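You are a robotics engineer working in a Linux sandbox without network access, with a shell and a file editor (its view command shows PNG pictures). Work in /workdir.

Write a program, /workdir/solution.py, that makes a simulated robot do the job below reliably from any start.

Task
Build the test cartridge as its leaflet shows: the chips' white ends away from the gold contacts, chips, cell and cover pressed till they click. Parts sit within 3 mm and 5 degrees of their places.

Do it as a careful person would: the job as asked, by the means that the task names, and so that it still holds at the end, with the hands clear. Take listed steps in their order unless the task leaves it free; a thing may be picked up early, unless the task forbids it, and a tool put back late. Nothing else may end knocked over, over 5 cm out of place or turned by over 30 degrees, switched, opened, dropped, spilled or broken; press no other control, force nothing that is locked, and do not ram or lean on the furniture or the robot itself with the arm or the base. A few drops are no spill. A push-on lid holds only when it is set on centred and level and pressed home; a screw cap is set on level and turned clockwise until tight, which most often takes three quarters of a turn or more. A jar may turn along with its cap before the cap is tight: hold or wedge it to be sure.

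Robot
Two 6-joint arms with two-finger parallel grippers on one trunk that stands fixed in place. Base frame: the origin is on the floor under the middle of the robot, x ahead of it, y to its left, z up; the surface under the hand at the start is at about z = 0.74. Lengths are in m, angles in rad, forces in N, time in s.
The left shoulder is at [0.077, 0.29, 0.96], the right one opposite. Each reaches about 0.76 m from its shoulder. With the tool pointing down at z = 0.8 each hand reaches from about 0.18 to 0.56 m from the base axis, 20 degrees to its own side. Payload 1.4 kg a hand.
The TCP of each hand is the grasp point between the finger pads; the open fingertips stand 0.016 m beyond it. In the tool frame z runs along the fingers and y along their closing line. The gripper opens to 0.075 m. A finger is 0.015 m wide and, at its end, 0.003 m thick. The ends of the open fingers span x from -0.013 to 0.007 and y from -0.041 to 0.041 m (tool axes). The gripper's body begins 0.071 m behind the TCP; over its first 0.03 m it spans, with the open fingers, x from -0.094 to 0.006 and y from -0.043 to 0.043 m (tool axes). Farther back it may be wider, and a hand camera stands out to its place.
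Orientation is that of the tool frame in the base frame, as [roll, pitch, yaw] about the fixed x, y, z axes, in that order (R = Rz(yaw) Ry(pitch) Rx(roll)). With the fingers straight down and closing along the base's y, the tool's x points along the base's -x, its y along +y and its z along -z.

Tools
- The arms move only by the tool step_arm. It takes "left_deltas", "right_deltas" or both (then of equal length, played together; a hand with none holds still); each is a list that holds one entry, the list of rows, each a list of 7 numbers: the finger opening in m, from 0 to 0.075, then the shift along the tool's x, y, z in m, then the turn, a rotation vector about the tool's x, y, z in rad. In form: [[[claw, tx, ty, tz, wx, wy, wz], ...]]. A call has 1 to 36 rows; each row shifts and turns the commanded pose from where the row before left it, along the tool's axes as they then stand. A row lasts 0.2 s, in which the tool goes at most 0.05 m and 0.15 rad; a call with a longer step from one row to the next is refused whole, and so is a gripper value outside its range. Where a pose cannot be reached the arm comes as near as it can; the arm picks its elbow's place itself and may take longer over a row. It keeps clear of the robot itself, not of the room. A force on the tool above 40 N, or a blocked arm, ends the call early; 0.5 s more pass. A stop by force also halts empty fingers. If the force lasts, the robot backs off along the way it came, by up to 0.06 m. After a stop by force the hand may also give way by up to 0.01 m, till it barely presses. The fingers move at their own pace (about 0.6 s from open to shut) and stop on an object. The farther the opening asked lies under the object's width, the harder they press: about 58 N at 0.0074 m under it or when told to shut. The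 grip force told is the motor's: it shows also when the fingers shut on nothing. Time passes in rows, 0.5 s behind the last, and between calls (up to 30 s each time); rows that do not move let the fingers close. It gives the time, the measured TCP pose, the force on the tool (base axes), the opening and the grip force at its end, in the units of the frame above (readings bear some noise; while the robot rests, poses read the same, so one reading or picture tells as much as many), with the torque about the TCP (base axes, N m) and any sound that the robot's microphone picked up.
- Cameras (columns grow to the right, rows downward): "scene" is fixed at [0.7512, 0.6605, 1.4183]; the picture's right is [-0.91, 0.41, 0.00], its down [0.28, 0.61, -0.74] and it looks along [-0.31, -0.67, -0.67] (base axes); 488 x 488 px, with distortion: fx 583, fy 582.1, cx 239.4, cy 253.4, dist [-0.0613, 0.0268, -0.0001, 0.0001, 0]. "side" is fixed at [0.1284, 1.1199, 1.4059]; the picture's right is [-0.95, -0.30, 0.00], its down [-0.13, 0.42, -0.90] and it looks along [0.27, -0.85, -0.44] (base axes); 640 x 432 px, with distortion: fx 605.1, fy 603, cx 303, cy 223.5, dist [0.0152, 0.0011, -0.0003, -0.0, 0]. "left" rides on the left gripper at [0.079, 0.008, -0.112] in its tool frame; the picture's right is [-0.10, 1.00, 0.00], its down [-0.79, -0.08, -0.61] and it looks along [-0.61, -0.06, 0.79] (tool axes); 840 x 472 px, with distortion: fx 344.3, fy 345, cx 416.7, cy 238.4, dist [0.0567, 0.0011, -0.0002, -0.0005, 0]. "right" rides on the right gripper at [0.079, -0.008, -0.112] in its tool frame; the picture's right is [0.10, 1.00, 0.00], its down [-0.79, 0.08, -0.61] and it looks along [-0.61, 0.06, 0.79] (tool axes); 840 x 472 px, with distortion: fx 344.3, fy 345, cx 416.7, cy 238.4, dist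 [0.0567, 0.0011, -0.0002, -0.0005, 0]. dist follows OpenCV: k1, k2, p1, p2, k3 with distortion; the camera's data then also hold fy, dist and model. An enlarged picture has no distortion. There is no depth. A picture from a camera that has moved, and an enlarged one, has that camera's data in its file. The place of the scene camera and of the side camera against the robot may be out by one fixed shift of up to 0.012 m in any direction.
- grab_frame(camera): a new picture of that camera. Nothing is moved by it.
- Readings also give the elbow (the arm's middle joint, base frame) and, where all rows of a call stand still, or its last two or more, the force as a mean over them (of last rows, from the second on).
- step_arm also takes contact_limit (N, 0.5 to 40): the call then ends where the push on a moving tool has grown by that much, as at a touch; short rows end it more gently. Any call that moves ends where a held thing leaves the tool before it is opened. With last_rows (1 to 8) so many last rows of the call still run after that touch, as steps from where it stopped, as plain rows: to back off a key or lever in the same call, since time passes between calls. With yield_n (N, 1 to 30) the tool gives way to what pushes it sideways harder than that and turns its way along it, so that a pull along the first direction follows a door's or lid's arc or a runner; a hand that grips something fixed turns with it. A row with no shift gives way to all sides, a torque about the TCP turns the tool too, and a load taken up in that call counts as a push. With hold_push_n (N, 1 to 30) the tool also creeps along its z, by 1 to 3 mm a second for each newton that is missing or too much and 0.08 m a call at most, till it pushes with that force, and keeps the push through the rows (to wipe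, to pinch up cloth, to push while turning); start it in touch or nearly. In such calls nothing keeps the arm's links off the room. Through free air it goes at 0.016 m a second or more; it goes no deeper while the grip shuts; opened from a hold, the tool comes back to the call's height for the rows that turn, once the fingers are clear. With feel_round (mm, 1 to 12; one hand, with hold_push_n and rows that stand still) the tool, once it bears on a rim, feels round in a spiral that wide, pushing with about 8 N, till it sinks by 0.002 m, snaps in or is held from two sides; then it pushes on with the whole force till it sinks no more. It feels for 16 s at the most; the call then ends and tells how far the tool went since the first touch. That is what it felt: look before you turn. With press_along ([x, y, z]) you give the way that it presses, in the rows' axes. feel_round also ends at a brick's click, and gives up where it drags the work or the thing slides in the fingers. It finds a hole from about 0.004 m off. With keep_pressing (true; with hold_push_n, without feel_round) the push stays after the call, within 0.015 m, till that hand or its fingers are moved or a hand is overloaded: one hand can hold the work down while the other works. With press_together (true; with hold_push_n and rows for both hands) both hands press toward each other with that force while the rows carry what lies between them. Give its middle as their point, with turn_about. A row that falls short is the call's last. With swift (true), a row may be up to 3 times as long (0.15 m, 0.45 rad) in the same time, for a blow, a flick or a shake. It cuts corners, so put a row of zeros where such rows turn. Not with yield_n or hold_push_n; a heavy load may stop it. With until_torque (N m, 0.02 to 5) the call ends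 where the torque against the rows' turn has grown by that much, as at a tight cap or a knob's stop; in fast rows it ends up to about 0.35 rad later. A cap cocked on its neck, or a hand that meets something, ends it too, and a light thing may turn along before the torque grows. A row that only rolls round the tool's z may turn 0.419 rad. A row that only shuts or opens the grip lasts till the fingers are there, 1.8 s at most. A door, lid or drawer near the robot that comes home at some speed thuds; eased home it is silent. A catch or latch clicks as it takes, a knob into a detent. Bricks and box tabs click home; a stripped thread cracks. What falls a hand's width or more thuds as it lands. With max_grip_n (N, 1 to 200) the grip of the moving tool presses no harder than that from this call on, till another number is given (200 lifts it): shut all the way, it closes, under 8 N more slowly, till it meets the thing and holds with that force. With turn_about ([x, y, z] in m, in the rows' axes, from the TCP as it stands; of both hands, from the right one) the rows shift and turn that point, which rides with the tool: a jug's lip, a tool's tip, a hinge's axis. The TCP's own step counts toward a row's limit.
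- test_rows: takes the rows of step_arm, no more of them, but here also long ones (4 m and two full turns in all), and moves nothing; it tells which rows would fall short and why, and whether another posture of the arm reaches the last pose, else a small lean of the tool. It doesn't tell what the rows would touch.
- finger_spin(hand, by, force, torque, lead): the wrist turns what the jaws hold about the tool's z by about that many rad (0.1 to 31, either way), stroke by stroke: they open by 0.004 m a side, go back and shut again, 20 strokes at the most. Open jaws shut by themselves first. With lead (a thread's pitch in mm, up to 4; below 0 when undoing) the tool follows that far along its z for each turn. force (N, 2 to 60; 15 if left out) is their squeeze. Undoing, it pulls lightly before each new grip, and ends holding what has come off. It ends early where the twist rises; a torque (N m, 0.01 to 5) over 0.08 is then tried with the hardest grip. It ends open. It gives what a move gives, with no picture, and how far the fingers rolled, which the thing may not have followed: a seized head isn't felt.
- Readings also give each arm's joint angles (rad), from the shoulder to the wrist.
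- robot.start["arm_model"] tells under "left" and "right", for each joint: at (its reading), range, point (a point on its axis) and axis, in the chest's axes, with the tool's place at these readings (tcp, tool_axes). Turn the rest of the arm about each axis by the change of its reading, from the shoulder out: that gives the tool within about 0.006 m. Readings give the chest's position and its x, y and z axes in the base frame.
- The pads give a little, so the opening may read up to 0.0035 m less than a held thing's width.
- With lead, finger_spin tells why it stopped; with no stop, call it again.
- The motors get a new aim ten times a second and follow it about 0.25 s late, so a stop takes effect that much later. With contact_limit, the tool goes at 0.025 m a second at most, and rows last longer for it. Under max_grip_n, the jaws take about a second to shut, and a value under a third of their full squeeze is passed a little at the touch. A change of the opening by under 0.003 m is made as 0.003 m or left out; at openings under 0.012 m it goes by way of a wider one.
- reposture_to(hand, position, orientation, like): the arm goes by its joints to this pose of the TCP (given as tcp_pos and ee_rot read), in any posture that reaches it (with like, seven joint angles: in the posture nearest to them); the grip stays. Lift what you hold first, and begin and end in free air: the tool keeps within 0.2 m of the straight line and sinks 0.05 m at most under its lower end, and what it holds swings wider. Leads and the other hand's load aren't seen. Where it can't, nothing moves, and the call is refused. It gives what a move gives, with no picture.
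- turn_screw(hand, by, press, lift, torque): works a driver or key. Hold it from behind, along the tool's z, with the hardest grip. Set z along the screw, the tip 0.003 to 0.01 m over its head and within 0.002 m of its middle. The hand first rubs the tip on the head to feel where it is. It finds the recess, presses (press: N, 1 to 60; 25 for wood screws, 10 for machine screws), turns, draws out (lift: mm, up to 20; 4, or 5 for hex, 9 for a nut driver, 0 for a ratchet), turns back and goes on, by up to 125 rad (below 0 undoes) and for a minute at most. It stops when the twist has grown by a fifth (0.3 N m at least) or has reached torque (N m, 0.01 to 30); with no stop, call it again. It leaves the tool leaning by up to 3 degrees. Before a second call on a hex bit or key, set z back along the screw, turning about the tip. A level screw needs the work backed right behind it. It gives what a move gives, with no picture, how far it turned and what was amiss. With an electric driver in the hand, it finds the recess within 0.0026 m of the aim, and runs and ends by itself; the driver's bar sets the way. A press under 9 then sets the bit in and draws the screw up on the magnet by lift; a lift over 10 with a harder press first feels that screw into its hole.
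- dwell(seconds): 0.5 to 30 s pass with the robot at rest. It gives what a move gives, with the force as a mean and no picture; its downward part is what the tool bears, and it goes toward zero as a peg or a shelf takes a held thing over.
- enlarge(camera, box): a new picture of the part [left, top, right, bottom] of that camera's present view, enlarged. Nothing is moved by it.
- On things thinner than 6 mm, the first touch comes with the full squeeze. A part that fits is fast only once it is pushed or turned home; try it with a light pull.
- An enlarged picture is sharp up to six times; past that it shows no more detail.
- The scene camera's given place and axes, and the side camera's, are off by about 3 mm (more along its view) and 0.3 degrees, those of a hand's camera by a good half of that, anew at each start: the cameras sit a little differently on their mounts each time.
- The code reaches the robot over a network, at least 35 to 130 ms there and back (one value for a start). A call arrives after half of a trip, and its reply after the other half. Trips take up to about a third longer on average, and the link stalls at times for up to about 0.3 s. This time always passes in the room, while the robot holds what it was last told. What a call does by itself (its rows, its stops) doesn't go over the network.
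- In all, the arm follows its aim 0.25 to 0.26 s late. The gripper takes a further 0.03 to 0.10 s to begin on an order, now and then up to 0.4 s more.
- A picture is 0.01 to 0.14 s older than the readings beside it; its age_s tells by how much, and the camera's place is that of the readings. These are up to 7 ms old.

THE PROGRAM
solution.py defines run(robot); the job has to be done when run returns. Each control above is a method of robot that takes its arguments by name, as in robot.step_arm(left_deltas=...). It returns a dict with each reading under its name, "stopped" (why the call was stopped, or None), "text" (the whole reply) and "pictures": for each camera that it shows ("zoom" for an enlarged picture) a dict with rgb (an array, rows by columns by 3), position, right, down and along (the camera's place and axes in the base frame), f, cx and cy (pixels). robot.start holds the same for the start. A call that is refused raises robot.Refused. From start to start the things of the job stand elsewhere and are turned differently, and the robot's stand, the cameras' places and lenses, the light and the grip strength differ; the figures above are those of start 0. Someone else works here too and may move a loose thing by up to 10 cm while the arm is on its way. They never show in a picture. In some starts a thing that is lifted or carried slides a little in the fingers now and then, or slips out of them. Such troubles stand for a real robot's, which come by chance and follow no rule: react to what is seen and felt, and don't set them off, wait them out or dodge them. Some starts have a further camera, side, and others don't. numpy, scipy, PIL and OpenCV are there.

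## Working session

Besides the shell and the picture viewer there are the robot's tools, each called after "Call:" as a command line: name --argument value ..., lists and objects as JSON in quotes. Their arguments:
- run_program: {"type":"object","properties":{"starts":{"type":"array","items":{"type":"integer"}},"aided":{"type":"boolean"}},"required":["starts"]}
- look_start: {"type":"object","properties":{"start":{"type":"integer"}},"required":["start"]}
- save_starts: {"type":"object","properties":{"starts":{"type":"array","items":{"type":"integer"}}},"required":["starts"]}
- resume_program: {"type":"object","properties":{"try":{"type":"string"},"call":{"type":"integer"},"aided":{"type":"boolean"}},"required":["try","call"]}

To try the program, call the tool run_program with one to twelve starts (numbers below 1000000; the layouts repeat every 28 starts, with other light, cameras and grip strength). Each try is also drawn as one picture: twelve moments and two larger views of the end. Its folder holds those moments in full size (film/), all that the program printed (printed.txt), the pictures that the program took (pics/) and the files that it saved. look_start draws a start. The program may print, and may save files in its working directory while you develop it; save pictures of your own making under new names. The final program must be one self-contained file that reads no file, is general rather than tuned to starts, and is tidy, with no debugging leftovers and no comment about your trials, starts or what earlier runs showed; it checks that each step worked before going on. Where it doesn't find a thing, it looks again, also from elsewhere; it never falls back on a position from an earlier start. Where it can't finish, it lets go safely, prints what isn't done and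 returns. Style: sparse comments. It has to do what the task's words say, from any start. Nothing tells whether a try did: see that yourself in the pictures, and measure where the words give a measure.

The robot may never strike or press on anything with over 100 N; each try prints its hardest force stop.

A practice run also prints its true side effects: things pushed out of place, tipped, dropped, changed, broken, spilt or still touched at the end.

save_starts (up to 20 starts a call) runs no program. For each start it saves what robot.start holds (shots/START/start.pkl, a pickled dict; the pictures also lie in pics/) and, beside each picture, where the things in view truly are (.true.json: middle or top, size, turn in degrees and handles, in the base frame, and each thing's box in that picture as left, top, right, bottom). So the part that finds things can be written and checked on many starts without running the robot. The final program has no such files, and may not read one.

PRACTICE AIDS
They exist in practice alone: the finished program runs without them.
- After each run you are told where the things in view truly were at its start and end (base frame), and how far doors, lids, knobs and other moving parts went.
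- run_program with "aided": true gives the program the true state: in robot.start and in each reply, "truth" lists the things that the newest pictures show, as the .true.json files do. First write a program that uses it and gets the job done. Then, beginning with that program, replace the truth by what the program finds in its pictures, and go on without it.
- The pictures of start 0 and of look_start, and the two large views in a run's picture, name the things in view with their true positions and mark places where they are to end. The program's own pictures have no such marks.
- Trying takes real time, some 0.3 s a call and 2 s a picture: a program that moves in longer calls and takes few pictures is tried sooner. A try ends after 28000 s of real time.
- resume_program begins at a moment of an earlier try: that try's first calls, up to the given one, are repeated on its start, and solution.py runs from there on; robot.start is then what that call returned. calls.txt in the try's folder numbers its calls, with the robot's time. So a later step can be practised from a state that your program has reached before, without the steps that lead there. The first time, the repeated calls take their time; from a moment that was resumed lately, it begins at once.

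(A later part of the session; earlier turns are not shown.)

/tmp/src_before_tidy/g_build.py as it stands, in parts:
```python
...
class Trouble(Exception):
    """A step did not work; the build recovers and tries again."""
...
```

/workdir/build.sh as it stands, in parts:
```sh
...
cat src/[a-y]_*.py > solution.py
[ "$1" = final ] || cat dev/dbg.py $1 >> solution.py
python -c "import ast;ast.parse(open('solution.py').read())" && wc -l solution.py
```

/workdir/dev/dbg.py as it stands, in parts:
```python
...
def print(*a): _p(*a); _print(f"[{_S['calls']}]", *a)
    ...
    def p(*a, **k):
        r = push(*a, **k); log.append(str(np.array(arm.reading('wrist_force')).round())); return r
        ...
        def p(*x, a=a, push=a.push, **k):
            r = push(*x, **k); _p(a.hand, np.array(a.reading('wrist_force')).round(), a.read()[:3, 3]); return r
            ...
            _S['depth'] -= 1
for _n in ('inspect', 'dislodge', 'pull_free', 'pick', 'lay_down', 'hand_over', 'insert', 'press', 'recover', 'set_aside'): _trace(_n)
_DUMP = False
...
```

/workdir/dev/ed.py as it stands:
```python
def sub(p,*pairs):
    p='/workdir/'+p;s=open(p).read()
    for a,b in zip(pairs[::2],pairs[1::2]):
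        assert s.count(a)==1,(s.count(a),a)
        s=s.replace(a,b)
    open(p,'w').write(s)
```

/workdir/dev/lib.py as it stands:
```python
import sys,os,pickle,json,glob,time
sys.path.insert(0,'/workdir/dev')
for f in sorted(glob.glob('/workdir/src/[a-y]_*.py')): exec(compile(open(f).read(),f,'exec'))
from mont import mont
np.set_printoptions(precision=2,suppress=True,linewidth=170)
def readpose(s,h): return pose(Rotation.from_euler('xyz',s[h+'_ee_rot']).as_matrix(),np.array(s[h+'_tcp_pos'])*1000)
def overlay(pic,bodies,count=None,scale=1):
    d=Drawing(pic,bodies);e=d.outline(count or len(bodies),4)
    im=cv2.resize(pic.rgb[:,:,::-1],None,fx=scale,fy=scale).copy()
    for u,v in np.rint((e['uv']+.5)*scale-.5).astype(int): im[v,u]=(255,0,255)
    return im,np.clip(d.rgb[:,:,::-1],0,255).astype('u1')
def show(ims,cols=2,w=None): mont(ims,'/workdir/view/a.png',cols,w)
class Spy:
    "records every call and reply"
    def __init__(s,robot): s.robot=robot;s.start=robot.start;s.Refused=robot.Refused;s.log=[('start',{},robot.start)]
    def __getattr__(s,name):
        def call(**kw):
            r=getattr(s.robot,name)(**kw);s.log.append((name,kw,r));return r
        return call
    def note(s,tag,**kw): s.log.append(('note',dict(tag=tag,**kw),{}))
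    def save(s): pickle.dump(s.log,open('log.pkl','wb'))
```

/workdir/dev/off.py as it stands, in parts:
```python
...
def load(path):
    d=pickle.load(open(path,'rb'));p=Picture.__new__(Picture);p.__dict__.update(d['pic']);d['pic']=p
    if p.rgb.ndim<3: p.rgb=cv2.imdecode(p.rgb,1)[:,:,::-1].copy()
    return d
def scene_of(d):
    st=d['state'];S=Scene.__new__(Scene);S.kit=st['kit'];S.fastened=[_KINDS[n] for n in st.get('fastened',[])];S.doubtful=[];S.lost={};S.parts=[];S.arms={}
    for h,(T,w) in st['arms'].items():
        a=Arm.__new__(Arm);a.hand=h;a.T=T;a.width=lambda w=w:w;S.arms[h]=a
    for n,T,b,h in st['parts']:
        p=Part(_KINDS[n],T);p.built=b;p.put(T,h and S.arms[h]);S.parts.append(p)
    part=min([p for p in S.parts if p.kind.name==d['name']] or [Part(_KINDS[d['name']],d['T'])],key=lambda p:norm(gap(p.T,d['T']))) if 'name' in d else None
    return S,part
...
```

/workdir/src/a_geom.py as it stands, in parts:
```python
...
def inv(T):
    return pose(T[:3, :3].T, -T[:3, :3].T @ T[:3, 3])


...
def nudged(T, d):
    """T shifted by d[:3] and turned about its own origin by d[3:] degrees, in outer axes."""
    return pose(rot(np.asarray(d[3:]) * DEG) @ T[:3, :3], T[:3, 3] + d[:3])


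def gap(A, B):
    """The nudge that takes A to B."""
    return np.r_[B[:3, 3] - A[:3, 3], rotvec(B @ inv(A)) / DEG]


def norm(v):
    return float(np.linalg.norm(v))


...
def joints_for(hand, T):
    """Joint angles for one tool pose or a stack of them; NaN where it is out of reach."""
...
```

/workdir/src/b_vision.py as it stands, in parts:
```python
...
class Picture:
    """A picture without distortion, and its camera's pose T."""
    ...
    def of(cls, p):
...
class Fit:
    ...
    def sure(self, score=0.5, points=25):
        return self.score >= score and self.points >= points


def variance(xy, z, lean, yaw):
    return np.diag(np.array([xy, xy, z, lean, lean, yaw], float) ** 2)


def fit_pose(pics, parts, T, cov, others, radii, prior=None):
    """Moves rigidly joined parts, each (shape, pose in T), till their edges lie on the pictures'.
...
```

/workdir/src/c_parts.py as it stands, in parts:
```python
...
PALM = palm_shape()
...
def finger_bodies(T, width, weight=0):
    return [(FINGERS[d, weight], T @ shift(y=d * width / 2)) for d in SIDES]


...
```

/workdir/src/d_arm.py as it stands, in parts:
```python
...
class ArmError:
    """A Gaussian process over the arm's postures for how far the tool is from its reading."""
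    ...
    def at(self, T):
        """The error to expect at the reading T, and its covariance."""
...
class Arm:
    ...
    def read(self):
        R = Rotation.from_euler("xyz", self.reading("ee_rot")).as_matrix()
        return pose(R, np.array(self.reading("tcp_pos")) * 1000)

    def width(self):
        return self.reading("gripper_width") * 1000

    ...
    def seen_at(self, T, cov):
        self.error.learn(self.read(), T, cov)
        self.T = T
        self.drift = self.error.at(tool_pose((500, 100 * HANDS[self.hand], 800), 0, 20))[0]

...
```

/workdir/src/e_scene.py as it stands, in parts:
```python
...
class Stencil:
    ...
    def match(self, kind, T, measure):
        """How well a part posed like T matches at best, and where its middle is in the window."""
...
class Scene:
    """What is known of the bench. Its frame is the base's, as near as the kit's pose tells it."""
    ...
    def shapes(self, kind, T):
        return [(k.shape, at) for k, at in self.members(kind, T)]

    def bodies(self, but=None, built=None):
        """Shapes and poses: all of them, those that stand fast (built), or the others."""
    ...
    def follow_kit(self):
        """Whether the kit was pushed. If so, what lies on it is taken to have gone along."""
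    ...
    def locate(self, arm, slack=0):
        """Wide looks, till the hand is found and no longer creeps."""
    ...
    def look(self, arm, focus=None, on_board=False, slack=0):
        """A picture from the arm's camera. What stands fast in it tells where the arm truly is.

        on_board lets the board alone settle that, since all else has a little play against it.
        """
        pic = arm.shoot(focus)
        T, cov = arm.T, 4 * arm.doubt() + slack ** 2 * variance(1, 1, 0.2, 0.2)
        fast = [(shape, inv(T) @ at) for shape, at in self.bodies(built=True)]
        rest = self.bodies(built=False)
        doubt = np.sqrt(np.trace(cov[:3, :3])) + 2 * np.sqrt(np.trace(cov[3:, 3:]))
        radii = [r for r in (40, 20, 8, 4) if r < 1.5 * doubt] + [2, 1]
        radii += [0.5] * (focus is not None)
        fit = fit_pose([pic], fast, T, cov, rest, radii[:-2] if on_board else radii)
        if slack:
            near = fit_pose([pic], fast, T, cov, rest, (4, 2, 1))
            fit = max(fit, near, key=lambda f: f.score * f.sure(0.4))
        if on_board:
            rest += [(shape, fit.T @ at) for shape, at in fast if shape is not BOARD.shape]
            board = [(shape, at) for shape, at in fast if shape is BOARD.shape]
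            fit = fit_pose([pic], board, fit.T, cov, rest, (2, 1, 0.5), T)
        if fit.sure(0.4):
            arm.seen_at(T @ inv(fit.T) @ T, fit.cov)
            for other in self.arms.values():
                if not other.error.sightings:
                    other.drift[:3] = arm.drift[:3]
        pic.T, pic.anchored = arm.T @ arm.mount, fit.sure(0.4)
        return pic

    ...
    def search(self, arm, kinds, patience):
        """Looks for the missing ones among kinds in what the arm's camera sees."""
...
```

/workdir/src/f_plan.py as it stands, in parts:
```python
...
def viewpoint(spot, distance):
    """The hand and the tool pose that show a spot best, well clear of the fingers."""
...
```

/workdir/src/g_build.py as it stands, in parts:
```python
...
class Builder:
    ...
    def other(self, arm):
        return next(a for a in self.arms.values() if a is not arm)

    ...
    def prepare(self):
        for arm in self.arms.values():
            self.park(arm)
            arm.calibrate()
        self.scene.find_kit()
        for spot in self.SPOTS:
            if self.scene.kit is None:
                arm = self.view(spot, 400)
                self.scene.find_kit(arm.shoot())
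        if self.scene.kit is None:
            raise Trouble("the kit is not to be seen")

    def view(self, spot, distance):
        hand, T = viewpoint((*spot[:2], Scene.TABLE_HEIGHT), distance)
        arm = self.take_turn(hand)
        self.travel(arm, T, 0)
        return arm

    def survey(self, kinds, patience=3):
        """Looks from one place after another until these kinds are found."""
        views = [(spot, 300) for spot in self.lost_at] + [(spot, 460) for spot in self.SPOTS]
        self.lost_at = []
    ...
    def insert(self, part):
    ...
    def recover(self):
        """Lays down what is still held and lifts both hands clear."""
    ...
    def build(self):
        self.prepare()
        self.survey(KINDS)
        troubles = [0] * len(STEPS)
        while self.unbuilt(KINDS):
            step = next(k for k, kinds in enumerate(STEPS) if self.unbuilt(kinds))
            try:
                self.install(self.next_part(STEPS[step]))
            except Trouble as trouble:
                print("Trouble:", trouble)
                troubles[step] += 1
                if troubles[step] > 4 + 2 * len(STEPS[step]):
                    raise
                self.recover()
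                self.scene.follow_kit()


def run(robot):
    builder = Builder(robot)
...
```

```bash
cd /workdir; cat > dev/mk_wide.py <<'EOF'
from off import *
out=[]
for R in sorted(glob.glob('/workdir/runs/0[456][0-9]_*')):
    if R.split('/')[-1][:3] not in ('047','048','049','050','060','061'): continue
    calls=[(int(l.split()[0]),l.split()[3]) for l in open(R+'/calls.txt') if l[0].isdigit()]
    shots=[c for c,k in calls if k in('grab_frame','enlarge')]
    pics=[p for p in sorted(glob.glob(R+'/pics/*.png')) if not os.path.basename(p).startswith('000')]
    if len(pics)!=len(shots): print('skip',R,len(pics),len(shots)); continue
    by=dict(zip(shots,pics))
    for f in sorted(glob.glob(R+'/d*_find.pkl')):
        c=int(os.path.basename(f)[1:4]); p=by.get(c-1,'')
        if not re.search('_(left|right).png',p): continue
        d=pickle.load(open(f,'rb'))
        if (d['spread'],d['turning']) not in ((5,8),(3,6)) or d['result'][1]<.6: continue
        hand=d['pic']['camera']
        if hand not in p: continue
        T=d['state']['arms'][hand][0]
        out.append(dict(png=p,state=d['state'],hand=hand,T=T,mount=inv(T)@d['pic']['T'],run=R.split('/')[-1],call=c))
pickle.dump(out,open('/tmp/wide.pkl','wb')); print(len(out))
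EOF
cd dev; python mk_wide.py; cat > t_wide.py <<'EOF'
from off import *
from multiprocessing import Pool
cv2.setNumThreads(1)
if len(sys.argv)>3: exec(open(sys.argv[3]).read())
def setup(e):
    S,_=scene_of(e); arm=S.arms[e['hand']]
    j=json.load(open(e['png'][:-3]+'json')); j['rgb']=cv2.imread(e['png'])[:,:,::-1]
    pic=Picture.of(j); read=pic.T@inv(e['mount'])
    for a in S.arms.values(): a.error=ArmError(a.hand); a.drift=np.zeros(6)
    held=[(p,p.held) for p in S.parts if p.arm]
    arm.T=read; arm.read=lambda:read; arm.mount=e['mount']
    def shoot(focus=None):
        pic.T=arm.T@arm.mount; pic.camera=arm.hand; return pic
    arm.shoot=shoot
    return S,arm
def one(k):
    e=E[k]; S,arm=setup(e); rng=np.random.default_rng(k)
    extra=rng.normal(size=6)*[1,1,.5,.08,.08,.12]*float(sys.argv[2])
    arm.T=nudged(arm.T,extra); d0=gap(arm.T,e['T']); t=time.time()
    pic=S.look(arm)
    return k,norm(d0[:3]),norm(gap(arm.T,e['T'])[:3]),pic.anchored,time.time()-t
E=pickle.load(open('/tmp/wide.pkl','rb'))
if __name__=='__main__':
    ks=list(range(0,len(E),int(sys.argv[1])))
    with Pool(2) as P: r=np.array(P.map(one,ks,4))
    bad=r[:,2]>7
    print(len(r),'prior err %.1f'%r[:,1].mean(),'wrong+anchored',(bad&(r[:,3]>0)).sum(),'unanchored',(r[:,3]==0).sum(),'t %.2f'%r[:,4].mean())
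    for x in r[bad][:25]: print(E[int(x[0])]['run'],E[int(x[0])]['call'],E[int(x[0])]['hand'],x)
EOF
time python t_wide.py 3 0
```

```text
[0] 1152
[0] 384 prior err 12.0 wrong+anchored 15 unanchored 2 t 0.36
[0] 047_start54 195 right [39.    9.57  9.57  0.    0.25]
[0] 047_start75 260 right [192.    13.68  18.18   1.     0.27]
[0] 048_start66 258 right [276.     8.01  16.61   1.     0.29]
[0] 048_start67 303 left [294.    26.03  14.8    1.     0.34]
[0] 048_start71 249 right [342.     9.6   11.32   1.     0.32]
[0] 048_start73 188 left [372.     8.53   7.71   1.     0.13]
[0] 048_start73 361 right [381.    27.23  27.23   0.     0.38]
[0] 049_start83 38 left [513.    11.09   9.37   1.     0.34]
[0] 050_start95 120 left [711.    16.27   7.3    1.     0.16]
[0] 050_start95 249 left [717.    35.4   12.05   1.     0.34]
[0] 050_start99 350 right [786.     9.45  11.     1.     0.32]
[0] 060_start103 37 left [792.    19.7   11.45   1.     0.39]
[0] 060_start122 252 right [834.     5.3   16.91   1.     0.35]
[0] 060_start124 347 left [873.    16.97  23.86   1.     0.38]
[0] 060_start129 137 left [951.    12.53  35.     1.     0.23]
[0] 060_start131 235 right [996.    23.36  19.43   1.     0.16]
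[0] 061_start139 344 right [1146.     11.4    14.43    1.      0.27]
real	1m18.917s
user	2m29.147s
sys	0m6.688s
```

```bash
cd /workdir/dev; cat > /tmp/v1.py <<'EOF'
BONUS=float(os.environ.get('BONUS',.05))
def look(self, arm, focus=None, on_board=False, slack=0):
    pic = arm.shoot(focus)
    T, cov = arm.T, 4 * arm.doubt() + slack ** 2 * variance(1, 1, 0.2, 0.2)
    fast = [(shape, inv(T) @ at) for shape, at in self.bodies(built=True)]
    rest = self.bodies(built=False)
    doubt = np.sqrt(np.trace(cov[:3, :3])) + 2 * np.sqrt(np.trace(cov[3:, 3:]))
    radii = [r for r in (40, 20, 8, 4) if r < 1.5 * doubt] + [2, 1]
    fit = fit_pose([pic], fast, T, cov, rest, radii)
    lying=[b for p in self.parts if not p.built and not p.arm for b in self.shapes(p.kind,p.T)]
    hands=[b for a in self.arms.values() for b in finger_bodies(a.T, a.width()) + [(PALM, a.T)]]+[b for p in self.parts if p.arm for b in self.shapes(p.kind,p.T)]
    if radii[0]>8 and lying:
        rough=fit_pose([pic],fast+[(s,inv(T)@at) for s,at in lying],T,cov,hands,radii[:-3])
        others=hands+[(s,rough.T@inv(T)@at) for s,at in lying]
        f2=fit_pose([pic],fast,rough.T,cov,others,(4,2,1),T)
        if (f2.score+BONUS)*f2.sure(.4)>fit.score*fit.sure(.4): fit=f2
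    if fit.sure(0.4):
        arm.seen_at(T @ inv(fit.T) @ T, fit.cov)
    pic.T, pic.anchored = arm.T @ arm.mount, fit.sure(0.4)
    return pic
Scene.look=look
EOF
python t_wide.py 3 0 /tmp/v1.py; python t_wide.py 3 12 | head -1; python t_wide.py 3 12 /tmp/v1.py | head -1
```

```text
[0] 384 prior err 12.0 wrong+anchored 5 unanchored 1 t 0.71
[0] 047_start55 300 right [60.   11.03 18.7   1.    0.48]
[0] 048_start73 361 right [381.    27.23  27.23   0.     0.39]
[0] 050_start95 120 left [711.    16.27   7.27   1.     0.32]
[0] 060_start124 347 left [873.    16.97  23.86   1.     0.45]
[0] 060_start127 83 left [912.    14.35   7.79   1.     0.72]
[0] 060_start131 235 right [996.    23.36  19.43   1.     0.4 ]
[0] 384 prior err 20.2 wrong+anchored 23 unanchored 13 t 0.35
[0] 384 prior err 20.2 wrong+anchored 7 unanchored 8 t 0.70
```

```bash
cd /workdir/dev; cat > t_wide2.py <<'EOF'
import sys; ks=list(map(int,sys.argv[4:])); 
exec(open('t_wide.py').read().split("if __name__")[0])
ims=[]
for k in ks:
    e=E[k]; S,arm=setup(e); pic=S.look(arm); im=overlay(pic,S.bodies())[0]; cv2.putText(im,f"{k} {gap(arm.T,e['T']).round()}",(5,22),0,.6,(255,0,255),2); ims.append(im)
show(ims,2,800)
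EOF
rm -f ../view/a.png; python t_wide2.py 1 0 /tmp/v1.py 60 381 711 873 912 996
```

```text
(no output)
```

View /workdir/view/a.png

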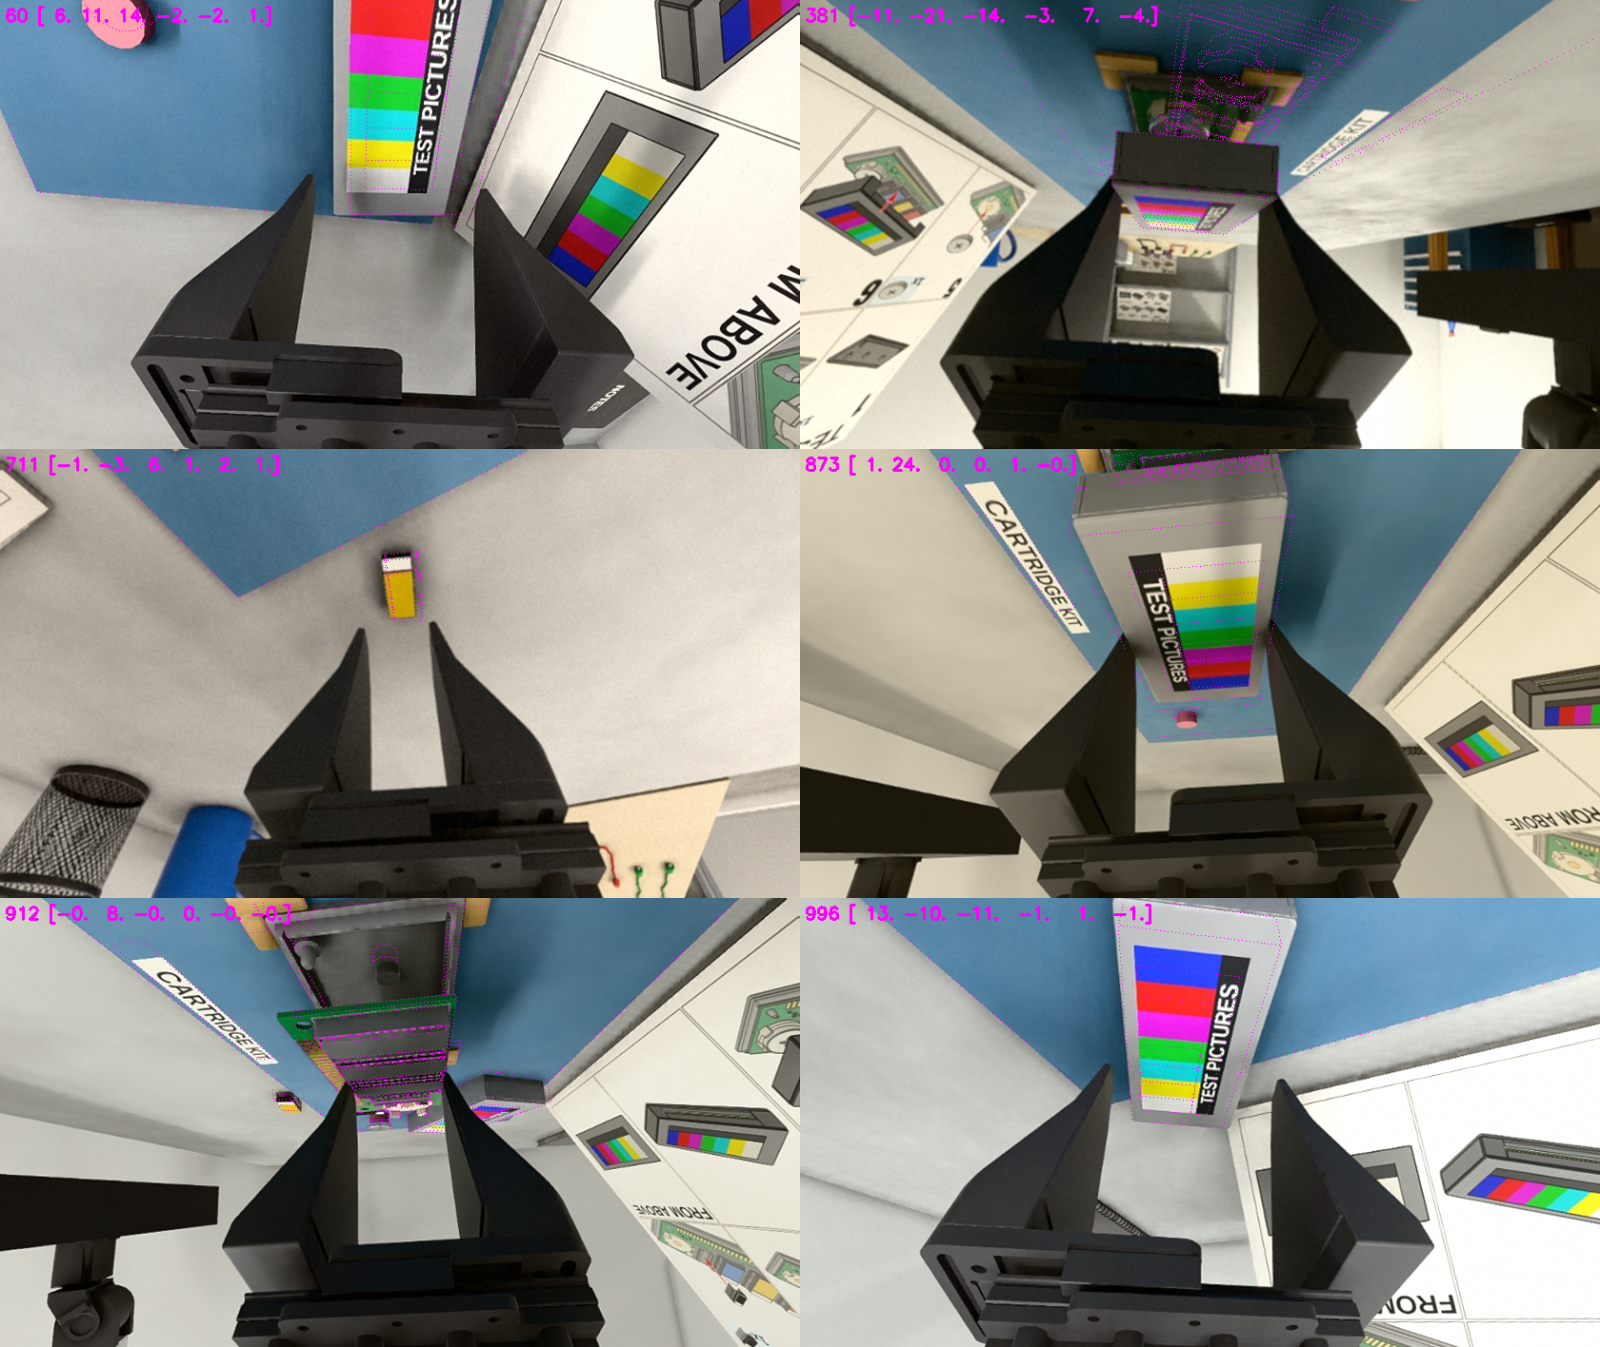

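```bash
cd /workdir/dev; cat > t_wide3.py <<'EOF'
exec(open('t_wide.py').read().split("if __name__")[0])
import functools
@functools.cache
def overview(run,hand):
    R='/workdir/runs/'+run
    calls=[(int(l.split()[0]),l.split()[3]) for l in open(R+'/calls.txt') if l[0].isdigit()]
    by=dict(zip([c for c,k in calls if k in('grab_frame','enlarge')],[p for p in sorted(glob.glob(R+'/pics/*.png')) if not os.path.basename(p).startswith('000')]))
    for l in open(R+'/log.txt'):
        m=re.match(r'\[ *(\d+)\] search (\w+) \[.* ([\d.]+) *\]',l)
        if m and m[2]==hand and float(m[3])>960: return by[int(m[1])+1]
def two(k):
    e=E[k]; png=overview(e['run'],e['hand'])
    if not png: return k,np.nan,0,1,0,0
    st=dict(e['state'],parts=[],fastened=[]); o=dict(e,png=png,state=st); S0,a0=setup(o); S0.arms={a0.hand:a0}; S0.look(a0)
    S,arm=setup(e); arm.error=a0.error; arm.T=nudged(arm.read(),arm.error.at(arm.read())[0])
    extra=np.random.default_rng(k).normal(size=6)*[1,1,.5,.08,.08,.12]*float(sys.argv[2])
    arm.T=nudged(arm.T,extra); d0=gap(arm.T,e['T']); cov=4*arm.doubt(); t=time.time()
    pic=S.look(arm)
    return k,norm(d0[:3]),norm(gap(arm.T,e['T'])[:3]),pic.anchored,time.time()-t,np.sqrt(np.trace(cov[:3, :3])) + 2 * np.sqrt(np.trace(cov[3:, 3:]))
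if __name__=='__main__':
    ks=list(range(0,len(E),int(sys.argv[1])))
    with Pool(2) as P: r=np.array(P.map(two,ks,4))
    r=r[np.isfinite(r[:,1])]; bad=r[:,2]>7
    print(len(r),'prior err %.1f max %.1f'%(r[:,1].mean(),r[:,1].max()),'wrong+anchored',(bad&(r[:,3]>0)).sum(),'unanchored',(r[:,3]==0).sum(),'t %.2f'%r[:,4].mean(),'doubt',np.percentile(r[:,5],[10,50,90]))
    for x in r[bad][:25]: print(E[int(x[0])]['run'],E[int(x[0])]['call'],E[int(x[0])]['hand'],x)
EOF
python t_wide3.py 2 0;  python t_wide3.py 2 0 /tmp/v1.py
```

```text
[0] 422 prior err 5.8 max 104.1 wrong+anchored 3 unanchored 2 t 0.34 doubt [17.82 24.96 27.95]
[0] 048_start67 206 left [290.   104.11 104.11   0.     0.39  17.79]
[0] 048_start67 250 left [292.    49.12  49.12   0.     0.4   22.49]
[0] 048_start67 303 left [294.    41.17  41.91   1.     0.24  18.8 ]
[0] 048_start71 249 right [342.     4.44  10.75   1.     0.29  24.96]
[0] 060_start121 289 right [818.     4.82   8.06   1.     0.26  25.65]
[0] 422 prior err 5.8 max 104.1 wrong+anchored 2 unanchored 2 t 0.65 doubt [17.82 24.96 27.95]
[0] 048_start67 206 left [290.   104.11 104.11   0.     0.91  17.79]
[0] 048_start67 250 left [292.    49.12  49.12   0.     0.52  22.49]
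[0] 048_start67 303 left [294.    41.17  43.34   1.     0.79  18.8 ]
[0] 048_start73 314 left [378.     6.61   8.09   1.     0.32  28.4 ]
```

```bash
cd /workdir/dev; grep -n "kit\|search\|look\|Trouble" ../runs/048_start67/log.txt | grep -v home | cut -c1-150 | head -20; cat > /tmp/q.py <<'EOF'
exec(open('t_wide3.py').read().split("\nif __name__")[0])
e=E[290]; png=overview(e['run'],e['hand']); print(png)
st=dict(e['state'],parts=[],fastened=[]); o=dict(e,png=png,state=st); S0,a0=setup(o); S0.arms={a0.hand:a0}; pic=S0.look(a0); print(gap(a0.read(),a0.T),S0.kit[:3,3])
S,arm=setup(e); print(gap(arm.read(),e['T']), a0.error.at(arm.read())[0], joints_for('left',arm.read()))
EOF
python /tmp/q.py 1 0
```

```text
3:[  5] kit [526.2  72.5 751. ] yaw 0 tilt 0 0.2
4:[  6] search left [ 315.8  140.1 1005.1] yaw -0 tilt 160
5:[  7] look left wide [ 2.8 14.7 -8.2  2.3  5.7  1.6] 0.81 485
19:[ 21] search right [ 314.9 -130.  1004.8] yaw 0 tilt 160
20:[ 22] look right wide [ 0.   7.5  0.7  1.7 -2.2 -2.6] 0.82 642
26:[ 30]   look left wide [ 4.1 -8.6  5.9  2.3  3.7  1.4] 0.92 235
27:[ 32]   look again left wide [ 1.5 -0.1  1.8 -0.  -0.3 -0. ] 0.93 247
33:[ 44]   look left wide [ 6.8  1.6 -2.2  0.7 -0.2  0.2] 0.82 211
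48:[ 87]   look left wide [ 3.4 -4.2  0.1 -0.6 -0.1 -0.3] 0.90 1005
78:[180]   look left wide [0. 0. 0. 0. 0. 0.] 0.07 46
79:[182]   look again left wide [0. 0. 0. 0. 0. 0.] 0.08 61
80:[184]   look again left wide [0. 0. 0. 0. 0. 0.] 0.07 57
81:[185] Trouble: the place for the logic chip is not to be seen
86:[192] kit [550.2 171.1 751. ] yaw -1 tilt 0 -1.4
91:[197] search left [ 315.9  140.1 1005. ] yaw -0 tilt 160
97:[203]   look left wide [ 3.9  2.  -0.9  0.3  0.1  0. ] 0.81 1413
102:[215]   look left wide [ 1.7 -4.2  1.8 -0.2  0.1 -0.3] 0.88 1187
111:[236] Trouble: the coin cell is not where it was
113:[239] kit [547.6 171.7 751. ] yaw -1 tilt 0 -1.4
114:[240] search right [429.  -23.8 892.5] yaw -0 tilt 165Traceback (most recent call last):
  File "/tmp/q.py", line 1, in <module>
    exec(open('t_wide3.py').read().split("\nif __name__")[0])
    ~~~~^^^^^^^^^^^^^^^^^^^^^^^^^^^^^^^^^^^^^^^^^^^^^^^^^^^^^
  File "<string>", line 1, in <module>
  File "<string>", line 1, in <module>
ModuleNotFoundError: No module named 'off'
```

```bash
cd /workdir; python - <<'EOF'
import sys; sys.path.insert(0,'/workdir/dev')
from ed import sub
sub('src/g_build.py',
'''            raise Trouble("the kit is not to be seen")

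''','''            raise Trouble("the kit is not to be seen")
        self.orient()

    def orient(self):
        """Each arm learns its error afresh from afar, where no foam block passes for another."""
        for arm in self.arms.values():
            arm.error.sightings.clear()
        for spot in reversed(self.SPOTS[:2]):
            self.scene.locate(self.view(spot, 460))

''',
'''                self.recover()
                self.scene.follow_kit()
''','''                self.recover()
                self.scene.follow_kit()
                if troubles[step] % 2 == 0:
                    self.orient()
''')
sub('src/e_scene.py',
'''            for other in self.arms.values():
                if not other.error.sightings:
                    other.drift[:3] = arm.drift[:3]
''','')
sub('dev/dbg.py',"('inspect', 'dislodge',","('orient', 'inspect', 'dislodge',")
EOF
cd dev; python - <<'EOF'
from lib import *
for s in Builder.SPOTS[:2]: print(s, viewpoint((*s,740),460)[0])
EOF
cd ..
./build.sh
```

```text
(510, 140) left
(510, -130) right
2439 solution.py
```

Call:
run_program --starts '[132,140,141,142,143,144,145,146,147,148,149,150]'

```text
start 132: the program ran to its end; ended at 445 s after 369 calls; force stops 0; side effects: none; picture: runs/062_start132/film.png
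truly, at the start (base frame, m): cartridge board middle [0.573, 0.105, 0.767], turned -90.0 degrees; program chip middle [0.444, 0.041, 0.756], turned -164.0 degrees; picture chip middle [0.535, 0.011, 0.756], turned 106.0 degrees; memory chip middle [0.436, 0.143, 0.756], turned -34.0 degrees; logic chip middle [0.48, -0.205, 0.763], turned -90.0 degrees; coin cell middle [0.48, -0.275, 0.763], turned -90.0 degrees; cartridge cover middle [0.563, -0.223, 0.761], turned -74.0 degrees
truly, at the end (base frame, m): cartridge board middle [0.51, -0.08, 0.762], turned -90.0 degrees; program chip middle [0.515, -0.035, 0.765], turned -90.0 degrees; picture chip middle [0.515, -0.058, 0.765], turned -91.0 degrees; memory chip middle [0.515, -0.081, 0.766], turned -90.0 degrees; logic chip middle [0.515, -0.1, 0.765], turned -91.0 degrees; coin cell middle [0.516, -0.122, 0.765], turned -91.0 degrees; cartridge cover middle [0.51, -0.08, 0.764], turned -90.0 degrees; cartridge bottom shell middle [0.51, -0.08, 0.757], turned -90.0 degrees
[163] Trouble: the memory chip is not where it was
[369] The cartridge is built.

start 140: the program ran to its end; ended at 493 s after 379 calls; force stops 0; side effects: none; picture: runs/062_start140/film.png
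truly, at the start (base frame, m): cartridge board middle [0.573, 0.205, 0.767], turned -90.0 degrees; program chip middle [0.508, 0.334, 0.745], turned 136.0 degrees; picture chip middle [0.398, -0.062, 0.745], turned -159.0 degrees; memory chip middle [0.401, 0.173, 0.745], turned 10.0 degrees; logic chip middle [0.48, -0.105, 0.763], turned -90.0 degrees; coin cell middle [0.48, -0.175, 0.763], turned -90.0 degrees; cartridge cover middle [0.591, -0.155, 0.761], turned -45.0 degrees; cartridge bottom shell middle [0.51, 0.02, 0.757], turned -90.0 degrees; cartridge kit board middle [0.525, 0.02, 0.751], turned -90.0 degrees
truly, at the end (base frame, m): cartridge board middle [0.511, 0.019, 0.762], turned -90.0 degrees; program chip middle [0.515, 0.064, 0.765], turned -90.0 degrees; picture chip middle [0.515, 0.041, 0.765], turned -90.0 degrees; memory chip middle [0.515, 0.018, 0.765], turned -90.0 degrees; logic chip middle [0.515, 0.0, 0.765], turned -90.0 degrees; coin cell middle [0.517, -0.023, 0.765], turned -90.0 degrees; cartridge cover middle [0.51, 0.02, 0.764], turned -90.0 degrees
[379] The cartridge is built.

start 141: the program ran to its end; ended at 562 s after 432 calls; force stops 0; side effects: none; picture: runs/062_start141/film.png
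truly, at the start (base frame, m): cartridge board middle [0.573, 0.205, 0.767], turned -90.0 degrees; program chip middle [0.396, -0.086, 0.745], turned -179.0 degrees; picture chip middle [0.415, 0.075, 0.752], turned -104.0 degrees; memory chip middle [0.564, 0.287, 0.756], turned -80.0 degrees; logic chip middle [0.48, -0.105, 0.763], turned -90.0 degrees; coin cell middle [0.48, -0.175, 0.763], turned -90.0 degrees; cartridge cover middle [0.59, -0.192, 0.761], turned -130.0 degrees
truly, at the end (base frame, m): cartridge board middle [0.511, 0.02, 0.762], turned -90.0 degrees; program chip middle [0.515, 0.065, 0.766], turned -90.0 degrees; picture chip middle [0.516, 0.042, 0.765], turned -90.0 degrees; memory chip middle [0.516, 0.019, 0.766], turned -89.0 degrees; logic chip middle [0.516, 0.001, 0.765], turned -90.0 degrees; coin cell middle [0.517, -0.022, 0.765], turned -90.0 degrees; cartridge cover middle [0.511, 0.02, 0.764], turned -90.0 degrees
[59] Trouble: the memory chip is not where it was
[432] The cartridge is built.

start 142: the program ran to its end; ended at 521 s after 382 calls; force stops 0; side effects: none; picture: runs/062_start142/film.png
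truly, at the start (base frame, m): cartridge board middle [0.573, 0.155, 0.767], turned -90.0 degrees; program chip middle [0.383, 0.184, 0.745], turned 171.0 degrees; picture chip middle [0.431, -0.057, 0.756], turned 38.0 degrees; memory chip middle [0.442, 0.003, 0.756], turned 148.0 degrees; logic chip middle [0.48, -0.155, 0.763], turned -90.0 degrees; coin cell middle [0.48, -0.225, 0.763], turned -90.0 degrees; cartridge cover middle [0.598, -0.049, 0.761], turned 79.0 degrees; cartridge bottom shell middle [0.51, -0.03, 0.757], turned -90.0 degrees; cartridge kit board middle [0.525, -0.03, 0.751], turned -90.0 degrees
truly, at the end (base frame, m): cartridge board middle [0.511, -0.031, 0.762], turned -90.0 degrees; program chip middle [0.515, 0.014, 0.766], turned -90.0 degrees; picture chip middle [0.515, -0.009, 0.765], turned -90.0 degrees; memory chip middle [0.515, -0.032, 0.766], turned -90.0 degrees; logic chip middle [0.515, -0.05, 0.766], turned -90.0 degrees; coin cell middle [0.516, -0.073, 0.765], turned -90.0 degrees; cartridge cover middle [0.51, -0.03, 0.764], turned -90.0 degrees
[42] Trouble: stopped in row 7 (left hand): the held thing left the tool; the commanded pose is now the measured one
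[382] The cartridge is built.

start 143: the program ran to its end; ended at 581 s after 443 calls; force stops 0; side effects: none; picture: runs/062_start143/film.png
truly, at the start (base frame, m): cartridge board middle [0.573, 0.255, 0.767], turned -90.0 degrees; program chip middle [0.435, 0.209, 0.756], turned -86.0 degrees; picture chip middle [0.397, 0.015, 0.745], turned 151.0 degrees; memory chip middle [0.527, 0.374, 0.745], turned -35.0 degrees; logic chip middle [0.48, -0.055, 0.763], turned -90.0 degrees; coin cell middle [0.48, -0.125, 0.763], turned -90.0 degrees; cartridge cover middle [0.598, 0.055, 0.761], turned -96.0 degrees; cartridge bottom shell middle [0.51, 0.07, 0.757], turned -90.0 degrees; cartridge kit board middle [0.525, 0.07, 0.751], turned -90.0 degrees
truly, at the end (base frame, m): cartridge board middle [0.511, 0.069, 0.762], turned -90.0 degrees; program chip middle [0.514, 0.114, 0.765], turned -90.0 degrees; picture chip middle [0.515, 0.091, 0.766], turned -90.0 degrees; memory chip middle [0.515, 0.068, 0.765], turned -90.0 degrees; logic chip middle [0.515, 0.05, 0.765], turned -90.0 degrees; coin cell middle [0.517, 0.027, 0.765], turned -90.0 degrees; cartridge cover middle [0.51, 0.069, 0.764], turned -90.0 degrees
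[443] The cartridge is built.

start 144: the program ran to its end; ended at 403 s after 314 calls; force stops 0; side effects: none; picture: runs/062_start144/film.png
truly, at the start (base frame, m): cartridge board middle [0.573, 0.205, 0.767], turned -90.0 degrees; program chip middle [0.568, 0.289, 0.756], turned 103.0 degrees; picture chip middle [0.436, 0.122, 0.756], turned -99.0 degrees; memory chip middle [0.435, 0.204, 0.756], turned -121.0 degrees; logic chip middle [0.48, -0.105, 0.763], turned -90.0 degrees; coin cell middle [0.48, -0.175, 0.763], turned -90.0 degrees; cartridge cover middle [0.601, -0.135, 0.761], turned 76.0 degrees; cartridge bottom shell middle [0.51, 0.02, 0.757], turned -90.0 degrees; cartridge kit board middle [0.525, 0.02, 0.751], turned -90.0 degrees
truly, at the end (base frame, m): cartridge board middle [0.51, 0.019, 0.762], turned -90.0 degrees; program chip middle [0.514, 0.064, 0.765], turned -90.0 degrees; picture chip middle [0.514, 0.041, 0.766], turned -90.0 degrees; memory chip middle [0.515, 0.018, 0.765], turned -90.0 degrees; coin cell middle [0.516, -0.023, 0.765], turned -90.0 degrees; cartridge cover middle [0.511, 0.02, 0.764], turned -90.0 degrees
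[314] The cartridge is built.

start 145: the program ran to its end; ended at 381 s after 299 calls; force stops 0; side effects: none; picture: runs/062_start145/film.png
truly, at the start (base frame, m): cartridge board middle [0.523, 0.205, 0.767], turned -90.0 degrees; program chip middle [0.466, 0.327, 0.745], turned -58.0 degrees; picture chip middle [0.378, 0.184, 0.756], turned 146.0 degrees; memory chip middle [0.388, 0.255, 0.756], turned 18.0 degrees; logic chip middle [0.43, -0.105, 0.763], turned -90.0 degrees; coin cell middle [0.43, -0.175, 0.763], turned -90.0 degrees; cartridge cover middle [0.523, -0.165, 0.761], turned -90.0 degrees
truly, at the end (base frame, m): cartridge board middle [0.461, 0.021, 0.762], turned -90.0 degrees; program chip middle [0.465, 0.066, 0.765], turned -90.0 degrees; picture chip middle [0.465, 0.043, 0.765], turned -91.0 degrees; memory chip middle [0.465, 0.02, 0.765], turned -90.0 degrees; logic chip middle [0.465, 0.001, 0.766], turned -90.0 degrees; coin cell middle [0.467, -0.021, 0.765], turned -90.0 degrees; cartridge cover middle [0.46, 0.02, 0.764], turned -90.0 degrees
[299] The cartridge is built.

start 146: the program ran to its end; ended at 408 s after 327 calls; force stops 0; side effects: none; picture: runs/062_start146/film.png
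truly, at the start (base frame, m): cartridge board middle [0.573, 0.205, 0.767], turned -90.0 degrees; program chip middle [0.503, 0.313, 0.745], turned -101.0 degrees; picture chip middle [0.407, -0.121, 0.745], turned -19.0 degrees; memory chip middle [0.437, 0.088, 0.756], turned -33.0 degrees; logic chip middle [0.48, -0.105, 0.763], turned -90.0 degrees; coin cell middle [0.48, -0.175, 0.763], turned -90.0 degrees; cartridge cover middle [0.579, -0.192, 0.761], turned -134.0 degrees; cartridge bottom shell middle [0.51, 0.02, 0.757], turned -90.0 degrees; cartridge kit board middle [0.525, 0.02, 0.751], turned -90.0 degrees
truly, at the end (base frame, m): cartridge board middle [0.511, 0.019, 0.762], turned -90.0 degrees; program chip middle [0.515, 0.064, 0.765], turned -90.0 degrees; picture chip middle [0.515, 0.041, 0.765], turned -90.0 degrees; memory chip middle [0.515, 0.018, 0.765], turned -90.0 degrees; logic chip middle [0.515, 0.0, 0.766], turned -90.0 degrees; coin cell middle [0.516, -0.023, 0.765], turned -90.0 degrees; cartridge cover middle [0.511, 0.02, 0.764], turned -90.0 degrees
[129] Trouble: the program chip is not where it was
[253] Trouble: stopped in row 14 (right hand): the held thing left the tool; the commanded pose is now the measured one
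[327] The cartridge is built.

start 147: the program ran to its end; ended at 447 s after 361 calls; force stops 0; side effects: none; picture: runs/062_start147/film.png
truly, at the start (base frame, m): cartridge board middle [0.573, 0.255, 0.767], turned -90.0 degrees; program chip middle [0.402, 0.075, 0.745], turned -158.0 degrees; picture chip middle [0.48, 0.195, 0.763], turned -90.0 degrees; memory chip middle [0.507, 0.366, 0.75], turned -179.0 degrees; logic chip middle [0.48, -0.055, 0.763], turned -90.0 degrees; coin cell middle [0.48, -0.125, 0.763], turned -90.0 degrees; cartridge cover middle [0.566, -0.15, 0.761], turned 55.0 degrees
truly, at the end (base frame, m): cartridge board middle [0.51, 0.07, 0.762], turned -90.0 degrees; program chip middle [0.515, 0.115, 0.765], turned -90.0 degrees; picture chip middle [0.515, 0.092, 0.765], turned -90.0 degrees; memory chip middle [0.514, 0.069, 0.766], turned -90.0 degrees; logic chip middle [0.515, 0.05, 0.766], turned -90.0 degrees; coin cell middle [0.516, 0.028, 0.765], turned -90.0 degrees; cartridge cover middle [0.51, 0.07, 0.764], turned -90.0 degrees; cartridge bottom shell middle [0.51, 0.07, 0.757], turned -90.0 degrees
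[361] The cartridge is built.

start 148: the program ran to its end; ended at 403 s after 329 calls; force stops 0; side effects: none; picture: runs/062_start148/film.png
truly, at the start (base frame, m): cartridge board middle [0.573, 0.205, 0.767], turned -90.0 degrees; program chip middle [0.404, 0.191, 0.745], turned 84.0 degrees; picture chip middle [0.434, 0.265, 0.756], turned 46.0 degrees; memory chip middle [0.4, -0.066, 0.745], turned 28.0 degrees; logic chip middle [0.48, -0.105, 0.763], turned -90.0 degrees; coin cell middle [0.48, -0.175, 0.763], turned -90.0 degrees; cartridge cover middle [0.585, -0.126, 0.761], turned -29.0 degrees
truly, at the end (base frame, m): cartridge board middle [0.511, 0.02, 0.762], turned -90.0 degrees; program chip middle [0.515, 0.065, 0.765], turned -90.0 degrees; picture chip middle [0.515, 0.042, 0.766], turned -90.0 degrees; memory chip middle [0.515, 0.019, 0.765], turned -90.0 degrees; logic chip middle [0.515, 0.001, 0.766], turned -91.0 degrees; coin cell middle [0.517, -0.022, 0.765], turned -92.0 degrees; cartridge cover middle [0.51, 0.02, 0.764], turned -90.0 degrees
[329] The cartridge is built.

start 149: the program ran to its end; ended at 430 s after 340 calls; force stops 0; side effects: none; picture: runs/062_start149/film.png
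truly, at the start (base frame, m): cartridge board middle [0.573, 0.105, 0.767], turned -90.0 degrees; program chip middle [0.567, 0.224, 0.745], turned 156.0 degrees; picture chip middle [0.655, 0.138, 0.745], turned 0.0 degrees; memory chip middle [0.434, 0.005, 0.756], turned 121.0 degrees; logic chip middle [0.48, -0.205, 0.763], turned -90.0 degrees; coin cell middle [0.48, -0.275, 0.763], turned -90.0 degrees; cartridge cover middle [0.576, -0.282, 0.761], turned -80.0 degrees
truly, at the end (base frame, m): cartridge board middle [0.51, -0.081, 0.762], turned -90.0 degrees; program chip middle [0.515, -0.036, 0.765], turned -90.0 degrees; picture chip middle [0.515, -0.059, 0.765], turned -90.0 degrees; memory chip middle [0.514, -0.082, 0.765], turned -91.0 degrees; logic chip middle [0.515, -0.1, 0.765], turned -90.0 degrees; coin cell middle [0.516, -0.123, 0.765], turned -91.0 degrees; cartridge cover middle [0.51, -0.08, 0.764], turned -90.0 degrees; cartridge bottom shell middle [0.51, -0.08, 0.757], turned -90.0 degrees
[340] The cartridge is built.

start 150: the program ran to its end; ended at 634 s after 469 calls; force stops 0; side effects: none; picture: runs/062_start150/film.png
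truly, at the start (base frame, m): cartridge board middle [0.573, 0.205, 0.767], turned -90.0 degrees; program chip middle [0.517, 0.198, 0.756], turned 44.0 degrees; picture chip middle [0.387, 0.095, 0.745], turned 2.0 degrees; memory chip middle [0.429, 0.217, 0.756], turned -158.0 degrees; logic chip middle [0.48, -0.105, 0.763], turned -90.0 degrees; coin cell middle [0.48, -0.175, 0.763], turned -90.0 degrees; cartridge cover middle [0.573, -0.165, 0.761], turned -90.0 degrees
truly, at the end (base frame, m): cartridge board middle [0.511, 0.019, 0.762], turned -90.0 degrees; program chip middle [0.515, 0.064, 0.765], turned -90.0 degrees; picture chip middle [0.515, 0.041, 0.765], turned -90.0 degrees; memory chip middle [0.515, 0.018, 0.766], turned -90.0 degrees; logic chip middle [0.515, -0.001, 0.765], turned -91.0 degrees; coin cell middle [0.516, -0.023, 0.765], turned -90.0 degrees; cartridge cover middle [0.511, 0.019, 0.764], turned -90.0 degrees
[222] Trouble: the hand does not come to its place
[261] Trouble: the hand does not come to its place
[285] Trouble: the picture chip could not be gripped where it lay
[408] Trouble: the cover is not where it was
[469] The cartridge is built.
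```

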